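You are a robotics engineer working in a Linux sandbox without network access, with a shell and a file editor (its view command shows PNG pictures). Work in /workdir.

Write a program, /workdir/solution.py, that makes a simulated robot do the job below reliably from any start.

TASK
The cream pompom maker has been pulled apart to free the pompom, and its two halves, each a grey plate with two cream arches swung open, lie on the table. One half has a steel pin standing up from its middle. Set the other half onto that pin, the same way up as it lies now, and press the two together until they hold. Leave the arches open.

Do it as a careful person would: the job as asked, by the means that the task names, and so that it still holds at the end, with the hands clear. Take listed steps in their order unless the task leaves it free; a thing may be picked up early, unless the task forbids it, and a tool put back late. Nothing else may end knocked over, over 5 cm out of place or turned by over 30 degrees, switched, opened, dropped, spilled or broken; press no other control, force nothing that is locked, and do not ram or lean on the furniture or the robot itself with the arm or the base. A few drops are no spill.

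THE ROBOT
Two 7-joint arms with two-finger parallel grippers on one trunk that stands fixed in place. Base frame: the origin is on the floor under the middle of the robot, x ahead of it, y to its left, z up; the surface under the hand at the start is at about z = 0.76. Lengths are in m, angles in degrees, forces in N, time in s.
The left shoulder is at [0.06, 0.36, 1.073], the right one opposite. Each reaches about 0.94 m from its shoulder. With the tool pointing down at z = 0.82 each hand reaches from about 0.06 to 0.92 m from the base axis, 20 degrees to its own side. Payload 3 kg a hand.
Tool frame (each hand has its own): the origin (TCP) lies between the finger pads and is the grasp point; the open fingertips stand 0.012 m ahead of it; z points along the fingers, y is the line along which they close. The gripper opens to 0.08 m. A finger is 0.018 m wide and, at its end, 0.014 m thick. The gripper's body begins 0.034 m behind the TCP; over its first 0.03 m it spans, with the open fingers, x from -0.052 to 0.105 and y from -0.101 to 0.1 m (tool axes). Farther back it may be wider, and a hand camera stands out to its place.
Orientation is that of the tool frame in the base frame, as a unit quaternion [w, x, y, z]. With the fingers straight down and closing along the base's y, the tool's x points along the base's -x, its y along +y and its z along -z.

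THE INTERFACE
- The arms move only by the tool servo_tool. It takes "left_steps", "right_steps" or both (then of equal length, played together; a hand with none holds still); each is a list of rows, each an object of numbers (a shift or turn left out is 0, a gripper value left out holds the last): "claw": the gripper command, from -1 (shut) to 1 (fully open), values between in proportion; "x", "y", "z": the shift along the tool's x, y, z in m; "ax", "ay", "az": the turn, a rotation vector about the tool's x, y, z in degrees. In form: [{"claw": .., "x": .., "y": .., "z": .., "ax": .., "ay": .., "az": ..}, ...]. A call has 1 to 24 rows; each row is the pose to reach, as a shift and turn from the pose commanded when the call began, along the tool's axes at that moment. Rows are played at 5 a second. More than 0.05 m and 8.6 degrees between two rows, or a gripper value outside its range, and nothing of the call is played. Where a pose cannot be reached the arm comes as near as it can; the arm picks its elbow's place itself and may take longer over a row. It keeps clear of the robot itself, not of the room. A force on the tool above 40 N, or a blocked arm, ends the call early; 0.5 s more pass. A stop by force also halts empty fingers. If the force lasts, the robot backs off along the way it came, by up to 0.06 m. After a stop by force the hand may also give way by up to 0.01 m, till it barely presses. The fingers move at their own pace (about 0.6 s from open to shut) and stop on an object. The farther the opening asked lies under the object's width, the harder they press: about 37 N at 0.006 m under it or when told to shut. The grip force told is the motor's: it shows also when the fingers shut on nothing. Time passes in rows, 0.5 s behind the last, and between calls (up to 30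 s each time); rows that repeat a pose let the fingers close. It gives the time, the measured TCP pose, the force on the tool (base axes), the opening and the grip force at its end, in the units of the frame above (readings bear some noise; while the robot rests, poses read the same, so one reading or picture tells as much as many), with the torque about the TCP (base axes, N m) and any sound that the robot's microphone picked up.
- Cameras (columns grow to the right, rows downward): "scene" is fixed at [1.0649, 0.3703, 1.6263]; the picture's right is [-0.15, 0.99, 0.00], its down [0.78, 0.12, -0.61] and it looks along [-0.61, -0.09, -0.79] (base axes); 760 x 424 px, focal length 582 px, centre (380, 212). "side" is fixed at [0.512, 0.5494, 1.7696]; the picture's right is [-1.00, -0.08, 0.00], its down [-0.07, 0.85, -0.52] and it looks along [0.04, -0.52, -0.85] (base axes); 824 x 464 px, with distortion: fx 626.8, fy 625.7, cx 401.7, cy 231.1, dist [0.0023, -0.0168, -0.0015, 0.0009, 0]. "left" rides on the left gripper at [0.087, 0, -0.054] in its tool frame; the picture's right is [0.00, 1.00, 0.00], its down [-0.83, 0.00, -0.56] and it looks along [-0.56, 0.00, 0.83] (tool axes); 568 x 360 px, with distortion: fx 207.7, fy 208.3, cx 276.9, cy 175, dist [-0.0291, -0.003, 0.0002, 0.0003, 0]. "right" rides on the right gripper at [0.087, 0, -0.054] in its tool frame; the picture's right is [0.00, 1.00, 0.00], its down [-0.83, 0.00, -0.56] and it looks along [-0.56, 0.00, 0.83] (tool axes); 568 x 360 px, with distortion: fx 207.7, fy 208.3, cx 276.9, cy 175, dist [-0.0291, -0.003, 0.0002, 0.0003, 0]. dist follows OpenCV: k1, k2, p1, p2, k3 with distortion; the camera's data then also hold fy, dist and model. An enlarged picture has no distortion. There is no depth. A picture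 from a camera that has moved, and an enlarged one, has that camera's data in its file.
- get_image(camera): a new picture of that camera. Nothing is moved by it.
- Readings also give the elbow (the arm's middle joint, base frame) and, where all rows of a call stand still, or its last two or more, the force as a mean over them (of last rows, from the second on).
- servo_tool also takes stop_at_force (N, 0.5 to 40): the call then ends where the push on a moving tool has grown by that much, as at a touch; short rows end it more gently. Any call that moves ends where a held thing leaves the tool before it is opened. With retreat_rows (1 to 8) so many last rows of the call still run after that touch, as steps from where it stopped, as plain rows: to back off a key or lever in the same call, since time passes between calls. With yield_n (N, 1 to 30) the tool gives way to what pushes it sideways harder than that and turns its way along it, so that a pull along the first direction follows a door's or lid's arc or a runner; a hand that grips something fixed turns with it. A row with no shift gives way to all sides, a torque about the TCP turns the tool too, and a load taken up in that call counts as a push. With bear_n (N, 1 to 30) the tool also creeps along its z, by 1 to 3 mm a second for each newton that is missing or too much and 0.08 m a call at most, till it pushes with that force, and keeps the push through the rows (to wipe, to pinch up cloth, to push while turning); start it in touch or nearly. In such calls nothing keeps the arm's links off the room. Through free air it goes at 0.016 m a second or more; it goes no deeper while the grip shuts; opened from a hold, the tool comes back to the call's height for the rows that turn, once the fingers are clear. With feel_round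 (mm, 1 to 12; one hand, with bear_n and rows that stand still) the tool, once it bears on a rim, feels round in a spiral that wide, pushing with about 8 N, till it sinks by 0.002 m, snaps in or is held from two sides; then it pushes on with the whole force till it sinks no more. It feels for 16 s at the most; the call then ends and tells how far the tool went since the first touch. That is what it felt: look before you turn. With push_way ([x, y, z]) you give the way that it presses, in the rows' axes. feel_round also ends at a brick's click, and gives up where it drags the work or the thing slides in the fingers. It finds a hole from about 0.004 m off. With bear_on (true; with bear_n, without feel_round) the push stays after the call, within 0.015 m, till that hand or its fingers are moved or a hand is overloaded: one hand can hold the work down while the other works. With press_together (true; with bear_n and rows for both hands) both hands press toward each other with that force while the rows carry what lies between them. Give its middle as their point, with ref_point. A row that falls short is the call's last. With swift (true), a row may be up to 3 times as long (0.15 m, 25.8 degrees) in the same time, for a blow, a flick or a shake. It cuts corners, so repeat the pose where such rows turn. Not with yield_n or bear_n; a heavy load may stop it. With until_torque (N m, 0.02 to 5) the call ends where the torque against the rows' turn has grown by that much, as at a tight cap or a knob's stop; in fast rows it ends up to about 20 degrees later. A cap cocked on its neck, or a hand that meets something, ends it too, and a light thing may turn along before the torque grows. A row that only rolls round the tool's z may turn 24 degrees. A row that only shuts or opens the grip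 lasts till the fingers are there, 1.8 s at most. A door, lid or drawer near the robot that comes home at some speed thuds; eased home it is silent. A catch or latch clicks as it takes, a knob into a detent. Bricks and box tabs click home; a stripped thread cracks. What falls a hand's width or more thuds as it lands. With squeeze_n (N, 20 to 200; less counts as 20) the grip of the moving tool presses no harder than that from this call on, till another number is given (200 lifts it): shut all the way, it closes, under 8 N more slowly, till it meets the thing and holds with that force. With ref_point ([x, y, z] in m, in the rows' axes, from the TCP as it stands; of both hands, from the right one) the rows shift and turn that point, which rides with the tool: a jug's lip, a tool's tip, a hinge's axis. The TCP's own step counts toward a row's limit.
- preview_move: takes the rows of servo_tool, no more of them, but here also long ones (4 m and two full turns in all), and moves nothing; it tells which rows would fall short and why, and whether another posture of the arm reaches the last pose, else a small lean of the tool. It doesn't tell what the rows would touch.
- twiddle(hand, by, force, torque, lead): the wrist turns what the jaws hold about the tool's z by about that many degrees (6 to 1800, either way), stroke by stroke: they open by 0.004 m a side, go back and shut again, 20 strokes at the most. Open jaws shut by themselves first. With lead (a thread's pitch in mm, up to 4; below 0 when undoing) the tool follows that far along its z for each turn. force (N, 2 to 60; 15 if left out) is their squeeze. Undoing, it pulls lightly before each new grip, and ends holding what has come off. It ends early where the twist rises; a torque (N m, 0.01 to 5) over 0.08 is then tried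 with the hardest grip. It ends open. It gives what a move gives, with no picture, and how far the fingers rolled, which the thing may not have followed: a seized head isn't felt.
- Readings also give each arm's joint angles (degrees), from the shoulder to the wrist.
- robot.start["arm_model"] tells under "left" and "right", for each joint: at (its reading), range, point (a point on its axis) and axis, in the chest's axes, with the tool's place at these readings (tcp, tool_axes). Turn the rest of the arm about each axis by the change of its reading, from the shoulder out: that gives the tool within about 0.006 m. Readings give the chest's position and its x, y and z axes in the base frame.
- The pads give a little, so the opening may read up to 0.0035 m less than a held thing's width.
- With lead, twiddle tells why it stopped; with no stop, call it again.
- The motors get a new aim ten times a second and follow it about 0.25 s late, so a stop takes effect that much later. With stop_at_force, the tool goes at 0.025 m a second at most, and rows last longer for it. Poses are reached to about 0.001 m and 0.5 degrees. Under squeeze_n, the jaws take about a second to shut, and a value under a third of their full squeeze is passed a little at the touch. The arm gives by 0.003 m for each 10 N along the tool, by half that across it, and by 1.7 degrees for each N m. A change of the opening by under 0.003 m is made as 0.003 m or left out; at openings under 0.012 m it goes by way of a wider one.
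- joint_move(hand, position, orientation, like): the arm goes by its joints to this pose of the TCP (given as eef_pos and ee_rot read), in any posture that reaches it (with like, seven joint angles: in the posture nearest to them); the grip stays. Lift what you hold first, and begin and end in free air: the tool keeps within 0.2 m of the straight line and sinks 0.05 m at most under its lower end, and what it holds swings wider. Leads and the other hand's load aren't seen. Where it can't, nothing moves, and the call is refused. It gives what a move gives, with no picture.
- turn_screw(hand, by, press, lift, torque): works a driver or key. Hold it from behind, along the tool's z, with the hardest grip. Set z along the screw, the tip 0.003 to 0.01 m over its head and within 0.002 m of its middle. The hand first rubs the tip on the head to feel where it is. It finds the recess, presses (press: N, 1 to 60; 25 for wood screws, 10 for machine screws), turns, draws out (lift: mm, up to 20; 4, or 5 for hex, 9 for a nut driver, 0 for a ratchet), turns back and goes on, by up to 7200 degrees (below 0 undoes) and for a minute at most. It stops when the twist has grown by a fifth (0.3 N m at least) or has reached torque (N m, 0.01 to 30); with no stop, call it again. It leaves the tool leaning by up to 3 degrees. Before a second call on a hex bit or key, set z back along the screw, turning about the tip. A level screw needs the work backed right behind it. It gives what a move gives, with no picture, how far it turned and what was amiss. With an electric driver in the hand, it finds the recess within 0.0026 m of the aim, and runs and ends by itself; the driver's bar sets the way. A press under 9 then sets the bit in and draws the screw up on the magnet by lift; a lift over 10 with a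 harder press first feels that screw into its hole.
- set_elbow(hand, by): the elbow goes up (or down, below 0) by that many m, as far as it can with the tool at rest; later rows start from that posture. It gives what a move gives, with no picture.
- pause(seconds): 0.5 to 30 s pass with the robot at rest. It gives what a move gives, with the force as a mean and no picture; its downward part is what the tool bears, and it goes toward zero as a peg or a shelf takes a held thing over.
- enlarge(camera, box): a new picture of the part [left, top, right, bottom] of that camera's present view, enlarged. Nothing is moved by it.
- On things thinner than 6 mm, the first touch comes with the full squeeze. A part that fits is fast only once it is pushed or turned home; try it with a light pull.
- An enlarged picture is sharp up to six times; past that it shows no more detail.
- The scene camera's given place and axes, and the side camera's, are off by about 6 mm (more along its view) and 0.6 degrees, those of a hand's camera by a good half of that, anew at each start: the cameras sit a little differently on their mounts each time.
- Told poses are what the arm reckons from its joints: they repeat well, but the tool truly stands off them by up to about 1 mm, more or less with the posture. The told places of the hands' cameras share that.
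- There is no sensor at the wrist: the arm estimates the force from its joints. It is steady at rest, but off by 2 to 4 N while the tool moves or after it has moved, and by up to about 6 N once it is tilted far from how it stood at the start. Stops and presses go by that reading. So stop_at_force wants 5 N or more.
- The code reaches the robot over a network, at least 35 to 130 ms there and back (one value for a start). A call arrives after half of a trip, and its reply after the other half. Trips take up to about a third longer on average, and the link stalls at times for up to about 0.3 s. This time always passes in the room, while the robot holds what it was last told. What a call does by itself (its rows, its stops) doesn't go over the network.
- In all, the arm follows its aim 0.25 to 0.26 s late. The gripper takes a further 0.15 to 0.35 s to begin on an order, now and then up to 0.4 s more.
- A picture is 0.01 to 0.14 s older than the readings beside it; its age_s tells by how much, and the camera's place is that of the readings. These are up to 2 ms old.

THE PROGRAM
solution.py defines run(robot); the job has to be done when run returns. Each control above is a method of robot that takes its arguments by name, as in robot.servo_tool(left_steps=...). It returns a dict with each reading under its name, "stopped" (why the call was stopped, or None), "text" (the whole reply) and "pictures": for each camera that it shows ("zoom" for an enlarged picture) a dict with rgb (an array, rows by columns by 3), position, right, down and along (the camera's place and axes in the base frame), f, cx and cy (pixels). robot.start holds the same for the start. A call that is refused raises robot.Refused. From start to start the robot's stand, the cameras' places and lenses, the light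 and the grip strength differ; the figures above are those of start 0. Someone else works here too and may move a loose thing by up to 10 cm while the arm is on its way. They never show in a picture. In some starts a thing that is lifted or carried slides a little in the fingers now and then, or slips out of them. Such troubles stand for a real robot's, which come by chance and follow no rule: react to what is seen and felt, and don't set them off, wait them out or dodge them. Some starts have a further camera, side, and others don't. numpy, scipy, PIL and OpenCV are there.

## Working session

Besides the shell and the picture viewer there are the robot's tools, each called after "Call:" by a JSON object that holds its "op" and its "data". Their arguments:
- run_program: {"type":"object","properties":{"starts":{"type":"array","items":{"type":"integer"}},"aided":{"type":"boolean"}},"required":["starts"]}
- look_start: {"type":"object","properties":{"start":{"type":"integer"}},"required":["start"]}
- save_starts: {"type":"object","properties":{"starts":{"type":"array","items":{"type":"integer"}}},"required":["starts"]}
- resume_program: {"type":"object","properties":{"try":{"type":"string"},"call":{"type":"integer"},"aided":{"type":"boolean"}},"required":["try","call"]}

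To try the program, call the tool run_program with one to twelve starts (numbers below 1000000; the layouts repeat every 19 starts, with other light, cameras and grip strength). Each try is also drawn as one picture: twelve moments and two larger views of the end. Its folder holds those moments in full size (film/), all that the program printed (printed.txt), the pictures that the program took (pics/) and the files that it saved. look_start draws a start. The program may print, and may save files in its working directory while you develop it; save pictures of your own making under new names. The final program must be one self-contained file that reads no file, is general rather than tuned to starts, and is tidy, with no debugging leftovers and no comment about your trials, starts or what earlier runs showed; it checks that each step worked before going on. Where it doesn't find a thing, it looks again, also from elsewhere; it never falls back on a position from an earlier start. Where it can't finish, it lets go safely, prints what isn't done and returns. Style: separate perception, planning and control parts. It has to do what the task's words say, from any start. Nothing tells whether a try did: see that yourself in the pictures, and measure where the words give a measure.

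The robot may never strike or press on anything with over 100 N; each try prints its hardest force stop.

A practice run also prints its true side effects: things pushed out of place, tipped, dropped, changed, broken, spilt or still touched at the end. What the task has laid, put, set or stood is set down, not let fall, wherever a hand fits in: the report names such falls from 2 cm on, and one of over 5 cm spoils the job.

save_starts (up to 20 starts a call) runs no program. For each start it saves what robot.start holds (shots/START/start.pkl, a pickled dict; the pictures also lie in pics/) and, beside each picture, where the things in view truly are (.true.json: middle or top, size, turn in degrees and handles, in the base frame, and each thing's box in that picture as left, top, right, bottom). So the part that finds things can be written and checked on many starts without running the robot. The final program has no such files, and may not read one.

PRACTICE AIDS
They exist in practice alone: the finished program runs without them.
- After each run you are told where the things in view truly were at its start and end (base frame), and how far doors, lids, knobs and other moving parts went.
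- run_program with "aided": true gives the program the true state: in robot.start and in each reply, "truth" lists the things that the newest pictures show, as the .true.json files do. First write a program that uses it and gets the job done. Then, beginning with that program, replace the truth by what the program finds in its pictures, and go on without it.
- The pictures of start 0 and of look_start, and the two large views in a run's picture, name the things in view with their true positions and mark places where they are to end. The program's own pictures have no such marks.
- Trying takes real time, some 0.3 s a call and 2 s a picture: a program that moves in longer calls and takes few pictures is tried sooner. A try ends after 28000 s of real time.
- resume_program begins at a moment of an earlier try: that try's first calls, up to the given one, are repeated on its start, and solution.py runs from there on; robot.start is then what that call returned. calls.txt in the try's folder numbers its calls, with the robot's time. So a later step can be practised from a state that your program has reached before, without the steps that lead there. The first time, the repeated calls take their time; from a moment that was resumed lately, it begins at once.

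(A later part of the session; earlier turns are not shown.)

```bash
cd /workdir; mkdir -p view; python3 -c "
import pickle,cv2,numpy as np
ims=[]
for s in range(19):
    d=pickle.load(open(f'shots/{s}/start.pkl','rb'))
    im=d['pictures']['scene']['rgb'][:,:,::-1].copy()
    print(s,{c:(p['rgb'].shape,p['f']) for c,p in d['pictures'].items()})
    im=cv2.resize(im,(760,424))
    cv2.putText(im,str(s),(10,30),0,1,(0,0,255),2)
    ims.append(im)
ims.append(ims[0]*0)
for k in range(0,20,6):
    a=ims[k:k+6]
    while len(a)<6:a.append(ims[0]*0)
    cv2.imwrite(f'view/scene{k//6}.png',np.vstack([np.hstack(a[i:i+2]) for i in (0,2,4)]))
"
```

```text
0 {'scene': ((424, 760, 3), 582.5), 'right': ((360, 568, 3), 207.7), 'left': ((360, 568, 3), 207.7), 'side': ((464, 824, 3), 626.8)}
1 {'scene': ((424, 760, 3), 496.0), 'right': ((360, 568, 3), 207.7), 'left': ((360, 568, 3), 207.7), 'side': ((464, 824, 3), 626.8)}
2 {'scene': ((424, 760, 3), 582.5), 'right': ((360, 568, 3), 207.7), 'left': ((360, 568, 3), 207.7), 'side': ((464, 824, 3), 626.8)}
3 {'scene': ((424, 760, 3), 582.5), 'right': ((360, 568, 3), 207.7), 'left': ((360, 568, 3), 207.7), 'side': ((464, 824, 3), 626.8)}
4 {'scene': ((424, 760, 3), 507.1), 'right': ((360, 568, 3), 207.7), 'left': ((360, 568, 3), 207.7), 'side': ((464, 824, 3), 626.8)}
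5 {'scene': ((424, 760, 3), 530.6), 'right': ((360, 568, 3), 207.7), 'left': ((360, 568, 3), 207.7), 'side': ((464, 824, 3), 626.8)}
6 {'scene': ((424, 760, 3), 582.5), 'right': ((360, 568, 3), 207.7), 'left': ((360, 568, 3), 207.7), 'side': ((464, 824, 3), 534.2)}
7 {'scene': ((424, 760, 3), 582.5), 'right': ((360, 568, 3), 207.7), 'left': ((360, 568, 3), 207.7), 'side': ((464, 824, 3), 626.8)}
8 {'scene': ((424, 760, 3), 582.5), 'right': ((360, 568, 3), 207.7), 'left': ((360, 568, 3), 207.7), 'side': ((464, 824, 3), 553.2)}
9 {'scene': ((424, 760, 3), 582.5), 'right': ((360, 568, 3), 207.7), 'left': ((360, 568, 3), 207.7), 'side': ((464, 824, 3), 547.6)}
10 {'scene': ((424, 760, 3), 553.6), 'right': ((360, 568, 3), 207.7), 'left': ((360, 568, 3), 207.7), 'side': ((464, 824, 3), 626.8)}
11 {'scene': ((424, 760, 3), 532.3), 'right': ((360, 568, 3), 207.7), 'left': ((360, 568, 3), 207.7), 'side': ((464, 824, 3), 626.8)}
12 {'scene': ((424, 760, 3), 525.6), 'right': ((360, 568, 3), 207.7), 'left': ((360, 568, 3), 207.7), 'side': ((464, 824, 3), 571.4)}
13 {'scene': ((424, 760, 3), 543.9), 'right': ((360, 568, 3), 207.7), 'left': ((360, 568, 3), 207.7), 'side': ((464, 824, 3), 626.8)}
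14 {'scene': ((424, 760, 3), 582.5), 'right': ((360, 568, 3), 207.7), 'left': ((360, 568, 3), 207.7), 'side': ((464, 824, 3), 626.8)}
15 {'scene': ((424, 760, 3), 582.5), 'right': ((360, 568, 3), 207.7), 'left': ((360, 568, 3), 207.7), 'side': ((464, 824, 3), 558.5)}
16 {'scene': ((424, 760, 3), 541.3), 'right': ((360, 568, 3), 207.7), 'left': ((360, 568, 3), 207.7), 'side': ((464, 824, 3), 498.6)}
17 {'scene': ((424, 760, 3), 582.5), 'right': ((360, 568, 3), 207.7), 'left': ((360, 568, 3), 207.7), 'side': ((464, 824, 3), 626.8)}
18 {'scene': ((424, 760, 3), 558.5), 'right': ((360, 568, 3), 207.7), 'left': ((360, 568, 3), 207.7), 'side': ((464, 824, 3), 626.8)}
```

View /workdir/view/scene0.png

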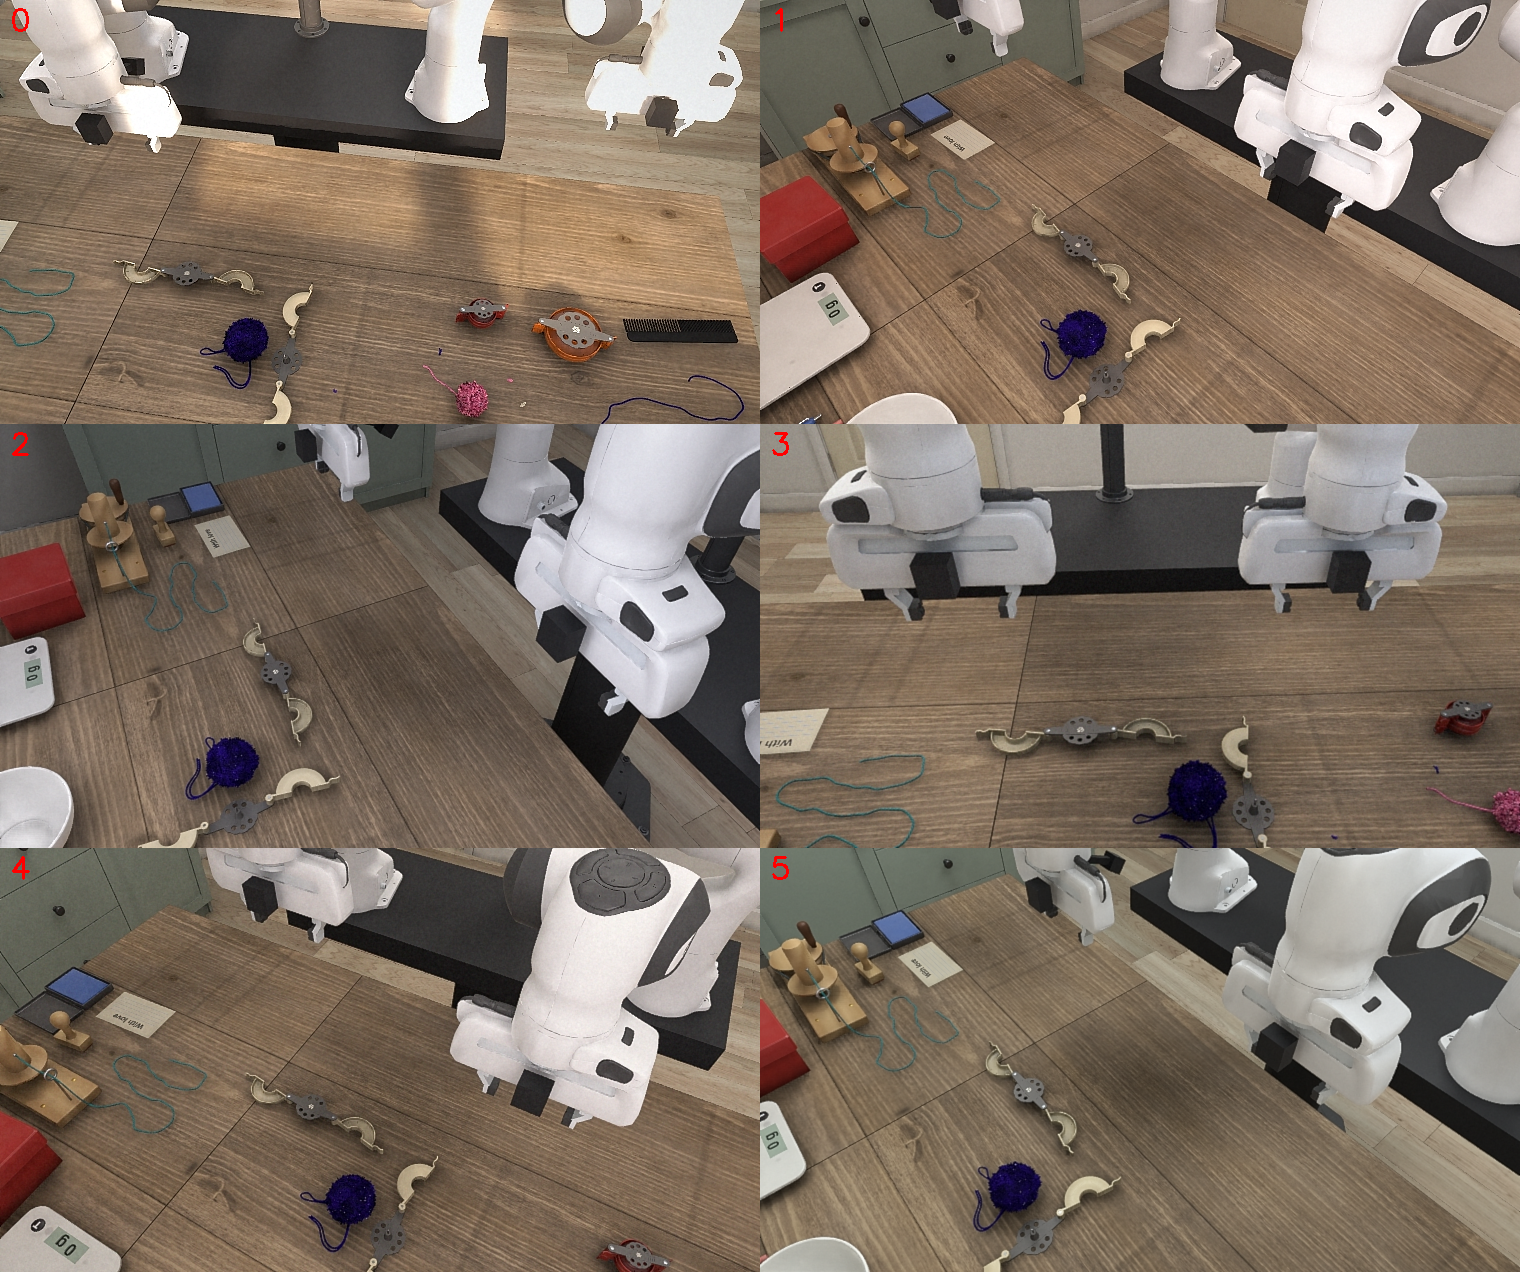

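View /workdir/view/scene1.png

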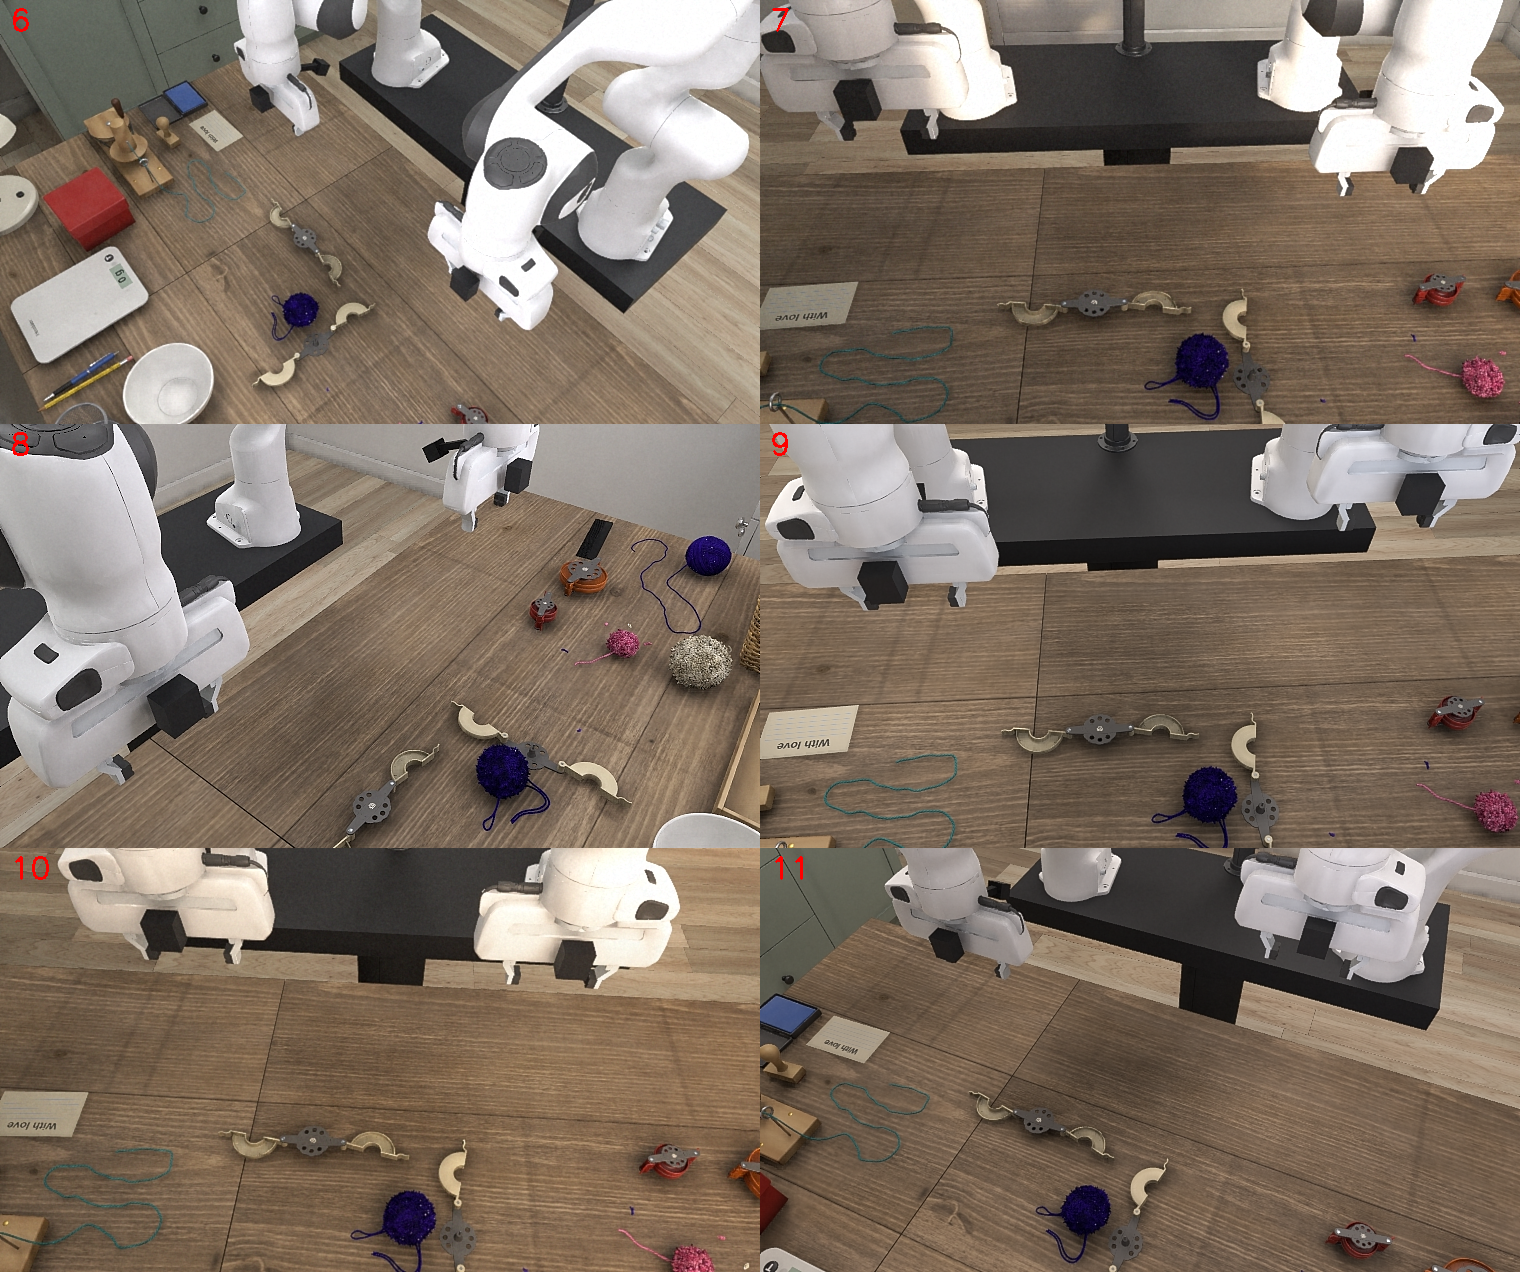

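View /workdir/view/scene2.png

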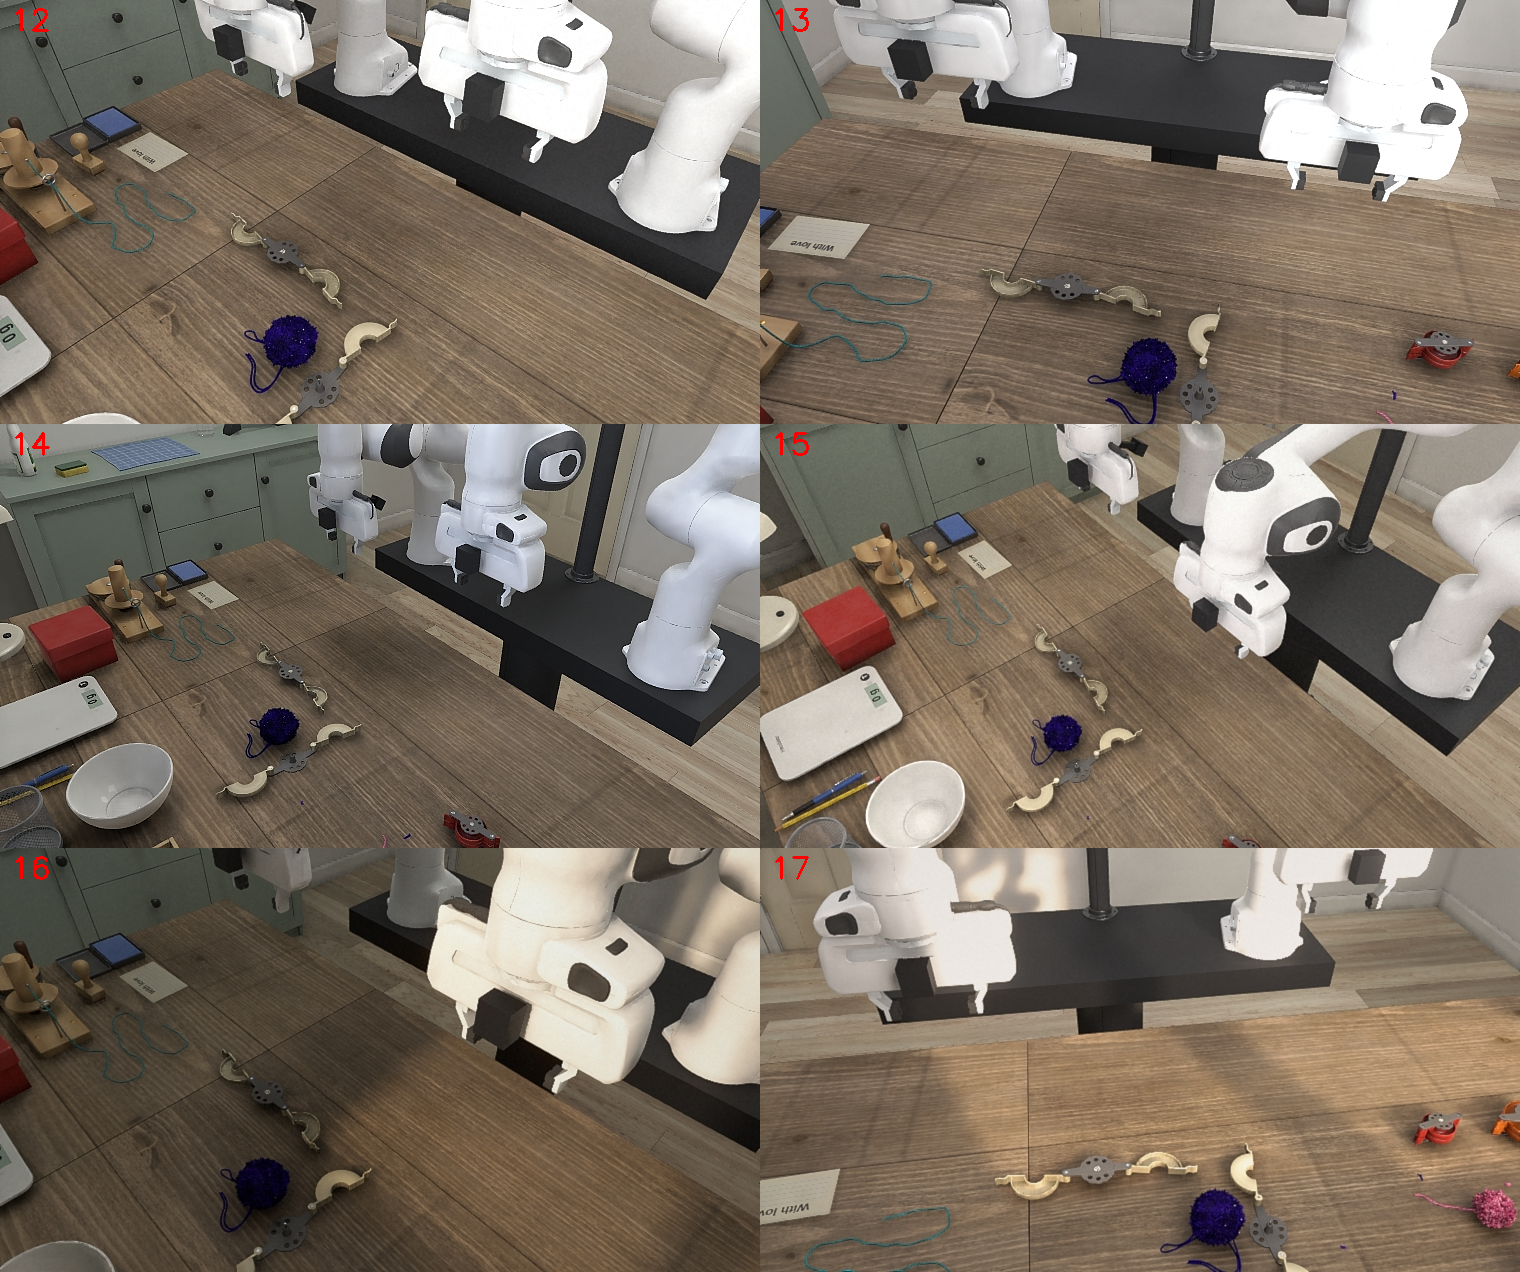

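```bash
cd /workdir; mkdir -p dev; cat > dev/lib0.py <<'E'
import numpy as np, pickle, cv2
from scipy.spatial.transform import Rotation as Rot

def quat(q): return Rot.from_quat([q[1],q[2],q[3],q[0]]).as_matrix()
def down(yaw, tilt=0.0):
    return Rot.from_euler('z',yaw,degrees=True).as_matrix()@np.diag([-1.,1,-1])@Rot.from_euler('y',tilt,degrees=True).as_matrix()
class Arm:
    def __init__(s,robot,hand):
        s.r=robot; s.h=hand; s.last=robot.start; s.n=0
    def pose(s):
        return np.array(s.last[s.h+'_eef_pos']),quat(s.last[s.h+'_ee_rot'])
    def rows(s,rows,**k):
        s.last=s.r.servo_tool(**{s.h+'_steps':rows},**k); return s.last
    def go(s,p,R,claw=None,step=0.03,astep=7,hold=1,**k):
        p=np.array(p,float)
        while True:
            p0,R0=s.pose()
            d=R0.T@(p-p0); w=Rot.from_matrix(R0.T@R).as_rotvec(degrees=True)
            n=max(1,int(np.ceil(max(np.linalg.norm(d)/step,np.linalg.norm(w)/astep))))
            m=min(n,24-hold)
            rows=[]
            for i in list(range(1,m+1))+[m]*hold:
                a=i/n
                r=dict(zip(['x','y','z','ax','ay','az'],map(float,np.r_[d*a,w*a])))
                if claw is not None: r['claw']=claw
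                rows.append(r)
            o=s.rows(rows,**k)
            if m==n or o['stopped']: return o
    def save(s,name,o):
        pickle.dump(o,open(name+'.pkl','wb'))
def project(pic,P):
    P=np.atleast_2d(P)-pic['position']
    x=P@pic['right']/(P@pic['along']); y=P@pic['down']/(P@pic['along'])
    if 'dist' in pic and pic['dist'] is not None:
        k1,k2,p1,p2,k3=pic['dist']; r2=x*x+y*y; g=1+k1*r2+k2*r2**2+k3*r2**3
        x,y=x*g+2*p1*x*y+p2*(r2+2*x*x),y*g+p1*(r2+2*y*y)+2*p2*x*y
    return np.c_[pic['f']*x+pic['cx'],pic.get('fy',pic['f'])*y+pic['cy']]
E
cat dev/lib0.py > solution.py; cat >> solution.py <<'E'
def run(robot):
    a=Arm(robot,'right')
    U=np.array([0.6,-0.04,0.775]); L=np.array([0.722,0.164,0.77])
    def look(name,T,half=45):
        o=robot.get_image(camera='right'); print(name,o['text'],list(o['pictures']))
        u,v=project(o['pictures']['right'],T)[0]
        z=robot.enlarge(camera='right',box=[int(u-half*1.3),int(v-half),int(u+half*1.3),int(v+half)])
        print(z['text'],{k:(v if k!='rgb' else v.shape) for k,v in z['pictures']['zoom'].items()})
        a.save(name,dict(full=o,zoom=z))
    o=a.go(U+[0,0,0.06],down(0)); print(o['text'],list(o['pictures']))
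    look('u0',U,50)
    o=a.go(U+[-0.08,0,0.03],down(0))
    look('u1',U,50)
    o=a.go(U+[0,0,0.08],down(90))
    look('u2',U,70)
    o=a.go(L+[0,0,0.08],down(90))
    look('l0',L,50)
    o=a.go(L+[0,0,0.07],down(0))
    look('l1',L,50)
    o=a.go(L+[0,0,0.07],down(-45))
    look('l2',L,50)
E
```

```text
(no output)
```

Call:
{"op": "run_program", "data": {"starts": [0], "aided": true}}

```text
start 0: the program ran to its end; ended at 12 s after 18 calls; force stops 0; side effects: none; picture: runs/002_start0/film.png
truly, at the start (base frame, m): cream first upper arch middle [0.605, -0.123, 0.765], turned to 172.0 degrees (shut 0.0, open 180.0); pompom maker half middle [0.6, -0.04, 0.768], turned -90.0 degrees; cream second upper arch middle [0.597, 0.043, 0.765], turned to 168.0 degrees (shut 0.0, open 180.0); orange first upper arch middle [0.599, 0.604, 0.781], turned to 0.0 degrees (shut 0.0, open 180.0); comb middle [0.575, 0.78, 0.762], turned -82.0 degrees; orange first lower arch middle [0.599, 0.604, 0.772], turned to 0.0 degrees (shut 0.0, open 180.0); pompom maker half middle [0.615, 0.605, 0.785], turned -98.0 degrees; pompom hanging loop middle [0.725, 0.049, 0.765]; pompom maker middle [0.615, 0.605, 0.768], turned -98.0 degrees; pompom middle [0.709, 0.098, 0.786]; orange second upper arch middle [0.631, 0.606, 0.781], turned to -0.0 degrees (shut 0.0, open 180.0); loose yarn middle [0.707, -0.321, 0.773]; orange second lower arch middle [0.631, 0.606, 0.772], turned to -0.0 degrees (shut 0.0, open 180.0); cream second lower arch middle [0.639, 0.16, 0.772], turned to 168.0 degrees (shut 0.0, open 180.0); pompom maker half middle [0.6, 0.46, 0.785], turned -78.0 degrees; red first upper arch middle [0.594, 0.455, 0.782], turned to 0.0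 degrees (shut 0.0, open 180.0)
truly, at the end (base frame, m): cream pompom maker pin middle [0.722, 0.164, 0.781], turned to -0.0 degrees (shut 0.0, open 360.0); pompom middle [0.709, 0.098, 0.786]; pompom maker middle [0.722, 0.164, 0.768], turned 1.0 degrees; cream second lower arch middle [0.639, 0.16, 0.772], turned to 168.0 degrees (shut 0.0, open 180.0); short pompom tie middle [0.755, 0.094, 0.763]; long pompom tie middle [0.759, 0.094, 0.765]; pompom hanging loop middle [0.725, 0.049, 0.765]; cream first lower arch middle [0.805, 0.171, 0.772], turned to 172.0 degrees (shut 0.0, open 180.0); cream second upper arch middle [0.597, 0.043, 0.765], turned to 168.0 degrees (shut 0.0, open 180.0); pompom maker half middle [0.6, -0.04, 0.768], turned -90.0 degrees; cereal bowl middle [0.97, 0.09, 0.794], turned -90.0 degrees; cream first upper arch middle [0.605, -0.123, 0.765], turned to 172.0 degrees (shut 0.0, open 180.0); pompom tie middle [0.718, 0.405, 0.764]; pompom middle [0.746, 0.452, 0.78]; orange first upper arch middle [0.599, 0.604, 0.781], turned to 0.0 degrees (shut 0.0, open 180.0); comb middle [0.575, 0.78, 0.762], turned -82.0 degrees
truly, parts that move: cream first upper arch turns from 0 (shut) to 180 (open) degrees: 172 at the start, 172 to 172 on the way, 172 at the end; cream second upper arch turns from 0 (shut) to 180 (open) degrees: 168 at the start, 168 to 168 on the way, 168 at the end; orange first upper arch turns from 0 (shut) to 180 (open) degrees: 0 at the start, 0 to 0 on the way, 0 at the end; orange first lower arch turns from 0 (shut) to 180 (open) degrees: 0 at the start, 0 to 0 on the way, 0 at the end; orange second upper arch turns from 0 (shut) to 180 (open) degrees: -0 at the start, -0 to -0 on the way, -0 at the end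; orange second lower arch turns from 0 (shut) to 180 (open) degrees: -0 at the start, -0 to -0 on the way, -0 at the end; cream second lower arch turns from 0 (shut) to 180 (open) degrees: 168 at the start, 168 to 168 on the way, 168 at the end; red first upper arch turns from 0 (shut) to 180 (open) degrees: 0 at the start, 0 to 0 on the way, 0 at the end
5, -14.2, 1.2, 149.2, 0.4, 44.9, -48.6]
left_elbow: [0.063, 0.3611, 1.3999]
right_eef_pos: [0.5999, -0.0397, 0.8348]
right_ee_rot: [-0.001, 0.001, 1.0, -0.001]
right_wrist_force: [-0.3, 0.4, 0.2]
right_moment: [-0.12, -0.22, 0.04]
right_opening: 0.0801
right_gripper_force: 0.2
right_joint angles: [24.5, 32.8, 6.4, 109.5, -5.6, 38.1, 34.4]
right_elbow: [0.2751, -0.252, 1.2941]
right joints allow a turn about the tool's z of: [120.0, -270.0]
chest position: [0.0, 0.0001, 1.0729]
chest axes: [[1.0, 0.0001, 0.0], [-0.0001, 1.0, 0.0], [0.0, 0.0, 1.0]] []
u0 taken ['right']
3.56 times; it has an f, cx and cy of its own {'position': array([ 0.5134, -0.0406,  0.889 ]), 'right': array([ 2.1e-03,  1.0e+00, -7.0e-04]), 'down': array([ 0.8287, -0.0014,  0.5596]), 'along': array([ 0.5596, -0.0017, -0.8287]), 'f': 740.2, 'cx': 280.0, 'cy': 139.3, 'age_s': 0.116, 'rgb': (357, 568, 3)}
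u1 taken ['right']
3.45 times; it has an f, cx and cy of its own {'position': array([ 0.4333, -0.0413,  0.8593]), 'right': array([-4.9e-03,  1.0e+00,  5.0e-04]), 'down': array([0.827 , 0.0038, 0.562 ]), 'along': array([ 0.562 ,  0.0032, -0.8271]), 'f': 717.4, 'cx': 283.9, 'cy': -221.1, 'age_s': 0.129, 'rgb': (357, 568, 3)}
u2 taken ['right']
2.53 times; it has an f, cx and cy of its own {'position': array([ 0.5998, -0.1286,  0.9082]), 'right': array([-1.    ,  0.0072,  0.0051]), 'down': array([0.0088, 0.825 , 0.565 ]), 'along': array([-1.000e-04,  5.650e-01, -8.251e-01]), 'f': 526.5, 'cx': 286.5, 'cy': 186.3, 'age_s': 0.12, 'rgb': (357, 568, 3)}
l0 taken ['right']
3.55 times; it has an f, cx and cy of its own {'position': array([0.7012, 0.0426, 0.9048]), 'right': array([-1.    , -0.0026, -0.0025]), 'down': array([-0.0035,  0.8293,  0.5588]), 'along': array([ 7.000e-04,  5.588e-01, -8.293e-01]), 'f': 737.2, 'cx': 373.6, 'cy': 74.7, 'age_s': 0.109, 'rgb': (357, 568, 3)}
l1 taken ['right']
3.55 times; it has an f, cx and cy of its own {'position': array([0.6897, 0.0443, 0.9042]), 'right': array([-0.9926,  0.1216, -0.0022]), 'down': array([0.0996, 0.8226, 0.5597]), 'along': array([ 0.0698,  0.5554, -0.8286]), 'f': 737.2, 'cx': 359.1, 'cy': 71.2, 'age_s': 0.112, 'rgb': (357, 568, 3)}
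l2 taken ['right']
3.55 times; it has an f, cx and cy of its own {'position': array([0.6796, 0.0464, 0.9035]), 'right': array([-0.9715,  0.2371, -0.0022]), 'down': array([0.1951, 0.8048, 0.5606]), 'along': array([ 0.1347,  0.5441, -0.8281]), 'f': 737.9, 'cx': 341.3, 'cy': 63.9, 'age_s': 0.134, 'rgb': (357, 568, 3)}
```

```bash
cd /workdir/runs/002_start0; ls . pics film; cut -c1-400 calls.txt; head -30 printed.txt
```

```text
.:
calls.txt
film
film.png
l0.pkl
l1.pkl
l2.pkl
pics
printed.txt
solution.py
u0.pkl
u1.pkl
u2.pkl

film:
00_0s.png
01_0s.png
02_0s.png
03_7s.png
04_7s.png
05_7s.png
06_7s.png
07_7s.png
08_7s.png
09_12s.png
10_12s.png
11_12s.png

pics:
000_left.json
000_left.png
000_right.json
000_right.png
000_scene.json
000_scene.png
000_side.json
000_side.png
002_right.json
002_right.png
003_zoom.json
003_zoom.png
005_right.json
005_right.png
006_zoom.json
006_zoom.png
009_right.json
009_right.png
010_zoom.json
010_zoom.png
012_right.json
012_right.png
013_zoom.json
013_zoom.png
015_right.json
015_right.png
016_zoom.json
016_zoom.png
018_right.json
018_right.png
019_zoom.json
019_zoom.png
1 2.2 s servo_tool
2 2.2 s get_image
3 2.3 s enlarge
4 3.6 s servo_tool
5 3.7 s get_image
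6 3.8 s enlarge
7 7.1 s servo_tool
8 7.2 s get_image
9 7.2 s enlarge
10 9.4 s servo_tool
11 9.5 s get_image
12 9.6 s enlarge
13 10.6 s servo_tool
14 10.6 s get_image
15 10.7 s enlarge
16 11.7 s servo_tool
17 11.7 s get_image
18 11.8 s enlarge
clock: 2.2
left_eef_pos: [0.3396, 0.6739, 0.9794]
left_ee_rot: [0.0, 0.0, 1.0, 0.0]
left_wrist_force: [1.6, 1.0, 0.8]
left_moment: [-0.09, 0.23, -0.03]
left_opening: 0.0801
left_gripper_force: 0.1
left_joint angles: [-49.5, -14.2, 1.2, 149.2, 0.4, 44.9, -48.6]
left_elbow: [0.063, 0.3611, 1.3999]
right_eef_pos: [0.5999, -0.0397, 0.8348]
right_ee_rot: [-0.001, 0.001, 1.0, -0.001]
right_wrist_force: [-0.3, 0.4, 0.2]
right_moment: [-0.12, -0.22, 0.04]
right_opening: 0.0801
right_gripper_force: 0.2
right_joint angles: [24.5, 32.8, 6.4, 109.5, -5.6, 38.1, 34.4]
right_elbow: [0.2751, -0.252, 1.2941]
right joints allow a turn about the tool's z of: [120.0, -270.0]
chest position: [0.0, 0.0001, 1.0729]
chest axes: [[1.0, 0.0001, 0.0], [-0.0001, 1.0, 0.0], [0.0, 0.0, 1.0]] []
u0 taken ['right']
3.56 times; it has an f, cx and cy of its own {'position': array([ 0.5134, -0.0406,  0.889 ]), 'right': array([ 2.1e-03,  1.0e+00, -7.0e-04]), 'down': array([ 0.8287, -0.0014,  0.5596]), 'along': array([ 0.5596, -0.0017, -0.8287]), 'f': 740.2, 'cx': 280.0, 'cy': 139.3, 'age_s': 0.116, 'rgb': (357, 568, 3)}
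u1 taken ['right']
3.45 times; it has an f, cx and cy of its own {'position': array([ 0.4333, -0.0413,  0.8593]), 'right': array([-4.9e-03,  1.0e+00,  5.0e-04]), 'down': array([0.827 , 0.0038, 0.562 ]), 'along': array([ 0.562 ,  0.0032, -0.8271]), 'f': 717.4, 'cx': 283.9, 'cy': -221.1, 'age_s': 0.129, 'rgb': (357, 568, 3)}
u2 taken ['right']
2.53 times; it has an f, cx and cy of its own {'position': array([ 0.5998, -0.1286,  0.9082]), 'right': array([-1.    ,  0.0072,  0.0051]), 'down': array([0.0088, 0.825 , 0.565 ]), 'along': array([-1.000e-04,  5.650e-01, -8.251e-01]), 'f': 526.5, 'cx': 286.5, 'cy': 186.3, 'age_s': 0.12, 'rgb': (357, 568, 3)}
l0 taken ['right']
3.55 times; it has an f, cx and cy of its own {'position': array([0.7012, 0.0426, 0.9048]), 'right': array([-1.    , -0.0026, -0.0025]), 'down': array([-0.0035,  0.8293,  0.5588]), 'along': array([ 7.000e-04,  5.588e-01, -8.293e-01]), 'f': 737.2, 'cx': 373.6, 'cy': 74.7, 'age_s': 0.109, 'rgb': (357, 568, 3)}
l1 taken ['right']
3.55 times; it has an f, cx and cy of its own {'position': array([0.6897, 0.0443, 0.9042]), 'right': array([-0.9926,  0.1216, -0.0022]), 'down': array([0.0996, 0.8226, 0.5597]), 'along': array([ 0.0698,  0.5554, -0.8286]), 'f': 737.2, 'cx': 359.1, 'cy': 71.2, 'age_s': 0.112, 'rgb': (357, 568, 3)}
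```

View /workdir/runs/002_start0/film.png

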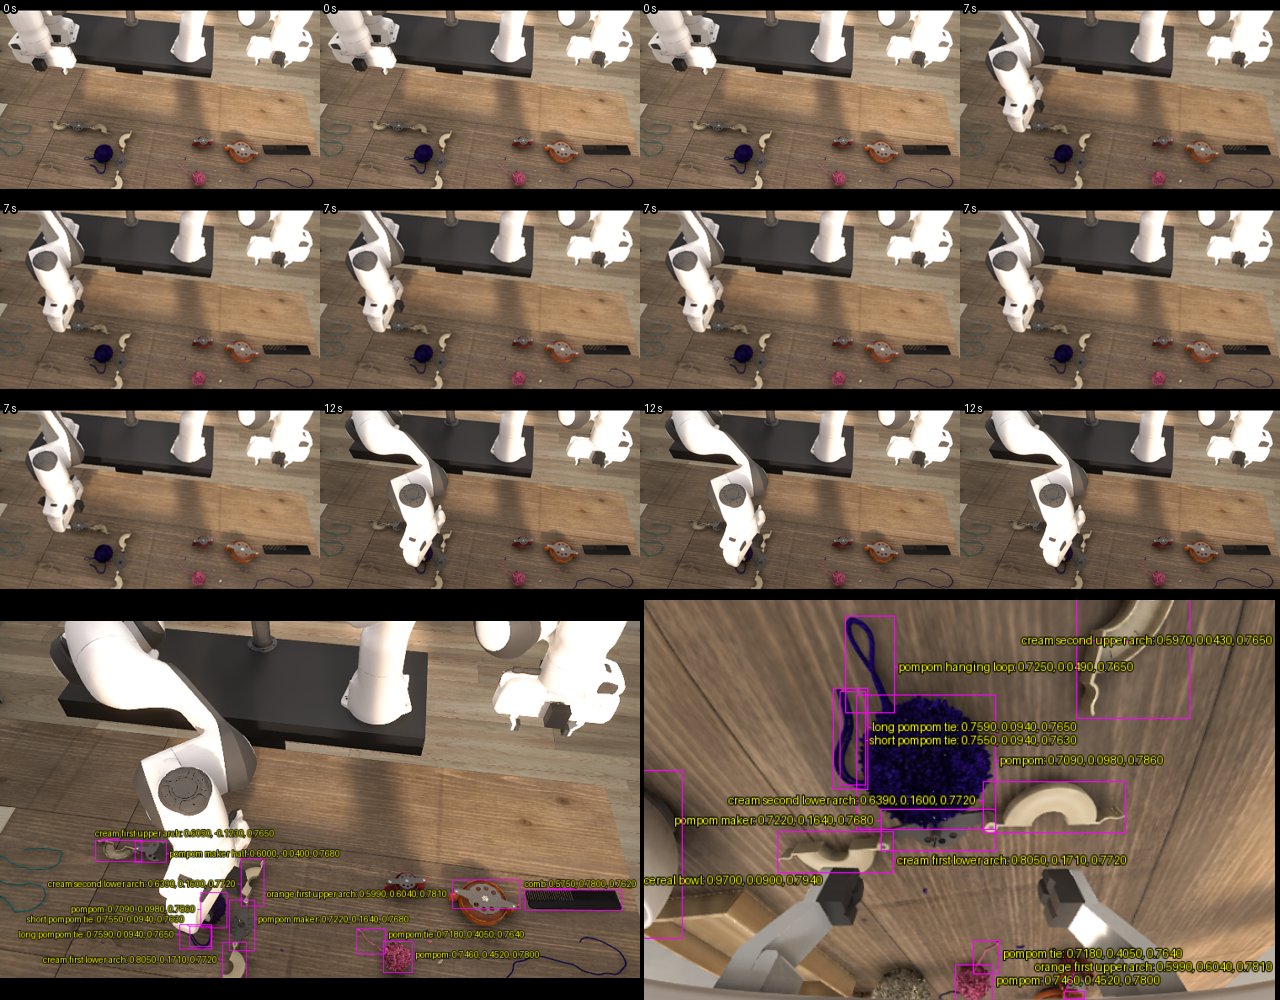

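```bash
cd /workdir/runs/002_start0/pics; python3 -c "
import cv2,numpy as np
a=[cv2.resize(cv2.imread(f),(852,536),interpolation=cv2.INTER_CUBIC) for f in ['003_zoom.png','006_zoom.png','010_zoom.png','002_right.png']]
cv2.imwrite('/workdir/view/a.png',np.vstack([np.hstack(a[:2]),np.hstack(a[2:])]))"; cd ..; python3 -c "
import pickle
d=pickle.load(open('u0.pkl','rb'))
print(d['full'].keys(), d['zoom'].keys())
d=pickle.load(open('l0.pkl','rb'))
for t in d['full']['truth'] if isinstance(d['full']['truth'],list) else d['full']['truth'].items():
    if 'cream' in str(t) or 'maker' in str(t): print(t)
"
```

```text
dict_keys(['stopped', 'text', 'taken', 'truth', 'pictures']) dict_keys(['stopped', 'text', '3.56 times; it has an f, cx and cy of its own', 'truth', 'pictures'])
{'name': 'cream pompom maker pin', 'centre': [0.722, 0.164, 0.781], 'moves': 'turns', 'axis': [0.0, 0.0, 1.0], 'pivot': [0.722, 0.164, 0.76], 'now': -0.0, 'shut_open': [0.0, 360.0]}
{'name': 'pompom maker', 'centre': [0.722, 0.164, 0.768], 'size': [0.096, 0.048, 0.016], 'yaw': 1.0, 'tilt': 0, 'foot_top_z': [0.76, 0.776]}
{'name': 'cream second lower arch', 'centre': [0.639, 0.16, 0.772], 'handles': [[0.616, 0.147, 0.771]], 'moves': 'turns', 'axis': [0.0, 0.0, 1.0], 'pivot': [0.679, 0.163, 0.771], 'now': 168.0, 'shut_open': [0.0, 180.0]}
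{'name': 'cream first lower arch', 'centre': [0.805, 0.171, 0.772], 'handles': [[0.826, 0.186, 0.771]], 'moves': 'turns', 'axis': [0.0, 0.0, 1.0], 'pivot': [0.764, 0.165, 0.771], 'now': 172.0, 'shut_open': [0.0, 180.0]}
{'name': 'cream second upper arch', 'centre': [0.597, 0.043, 0.765], 'handles': [[0.584, 0.066, 0.765]], 'moves': 'turns', 'axis': [0.0, 0.0, 1.0], 'pivot': [0.6, 0.003, 0.765], 'now': 168.0, 'shut_open': [0.0, 180.0]}
{'name': 'pompom maker half', 'centre': [0.6, -0.04, 0.768], 'size': [0.096, 0.048, 0.016], 'yaw': -90.0, 'tilt': 0, 'foot_top_z': [0.76, 0.776]}
{'name': 'cream first upper arch', 'centre': [0.605, -0.123, 0.765], 'handles': [[0.62, -0.145, 0.765]], 'moves': 'turns', 'axis': [0.0, 0.0, 1.0], 'pivot': [0.6, -0.082, 0.765], 'now': 172.0, 'shut_open': [0.0, 180.0]}
```

View /workdir/view/a.png

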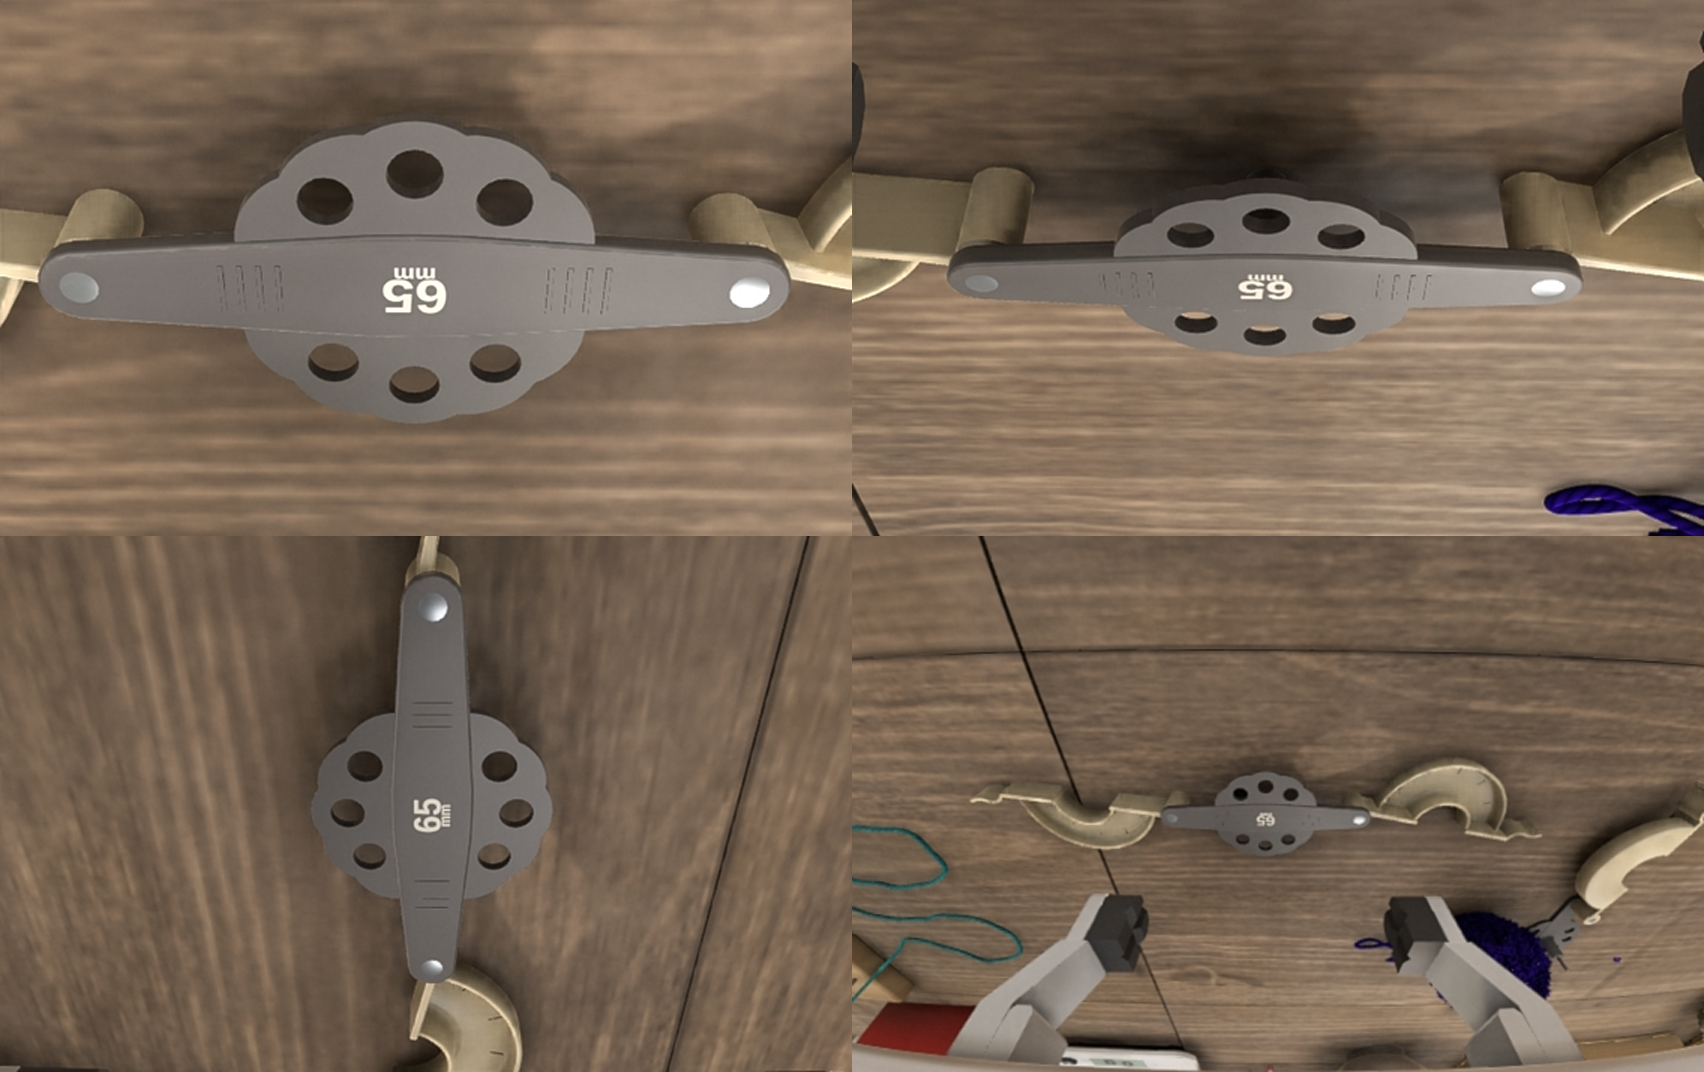

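```bash
cd /workdir; cat dev/lib0.py > solution.py; cat >> solution.py <<'E'
def run(robot):
    a=Arm(robot,'left'); b=Arm(robot,'right')
    U=np.array([0.6,-0.04,0.775]); L=np.array([0.722,0.164,0.765])
    b.go([0.4,-0.5,1.0],down(0),step=0.045)
    def look(name,T,rad=0.055,full=True):
        o=robot.get_image(camera='left')
        pic=o['pictures']['left']
        u,v=project(pic,T)[0]
        half=max(30,rad*pic['f']/((T-pic['position'])@pic['along']))
        z=robot.enlarge(camera='left',box=[int(u-half*1.2),int(v-half*.8),int(u+half*1.2),int(v+half*.8)])
        a.save(name,dict(full=o,zoom=z,pose=a.last))
        print(name,a.last['stopped'],a.last['left_eef_pos'],a.last['left_ee_rot'],a.last['left_joint angles'])
    a.go(L+[-0.05,0.1,0.15],down(0),step=0.045)
    a.go(L+[0,0,0.07],down(0),hold=2); look('l0',L)
    a.go(L+[0,0,0.07],down(-45),hold=2); look('l1',L)
    a.go(L+[0,0,0.07],down(-90),hold=2); look('l2',L)
    a.go(L+[0,0.10,0.02],down(-90),hold=2); look('l3',L+[0,0,0.01],0.03)
    a.go(L+[0,0.10,0.03],down(-90,-20),hold=2); look('l4',L+[0,0,0.01],0.02)
    a.go(L+[0,0.06,0.08],down(-90),hold=2)
    a.go(L+[0,-0.08,0.1],down(-90),hold=2); look('l5',L)
    a.go(U+[0,0,0.1],down(-90),hold=2); look('u0',U)
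    a.go(U+[0,-0.08,0.08],down(-90),hold=2); look('u1',U)
    a.go(U+[0,0,0.06],down(-45),hold=2); look('u2',U)
    a.go(U+[0,0,0.06],down(0),hold=2); look('u3',U)
    a.go(U+[-0.12,0,0.01],down(0),hold=2); look('u4',U-[0,0,0.005],0.03)
E
```

```text
(no output)
```

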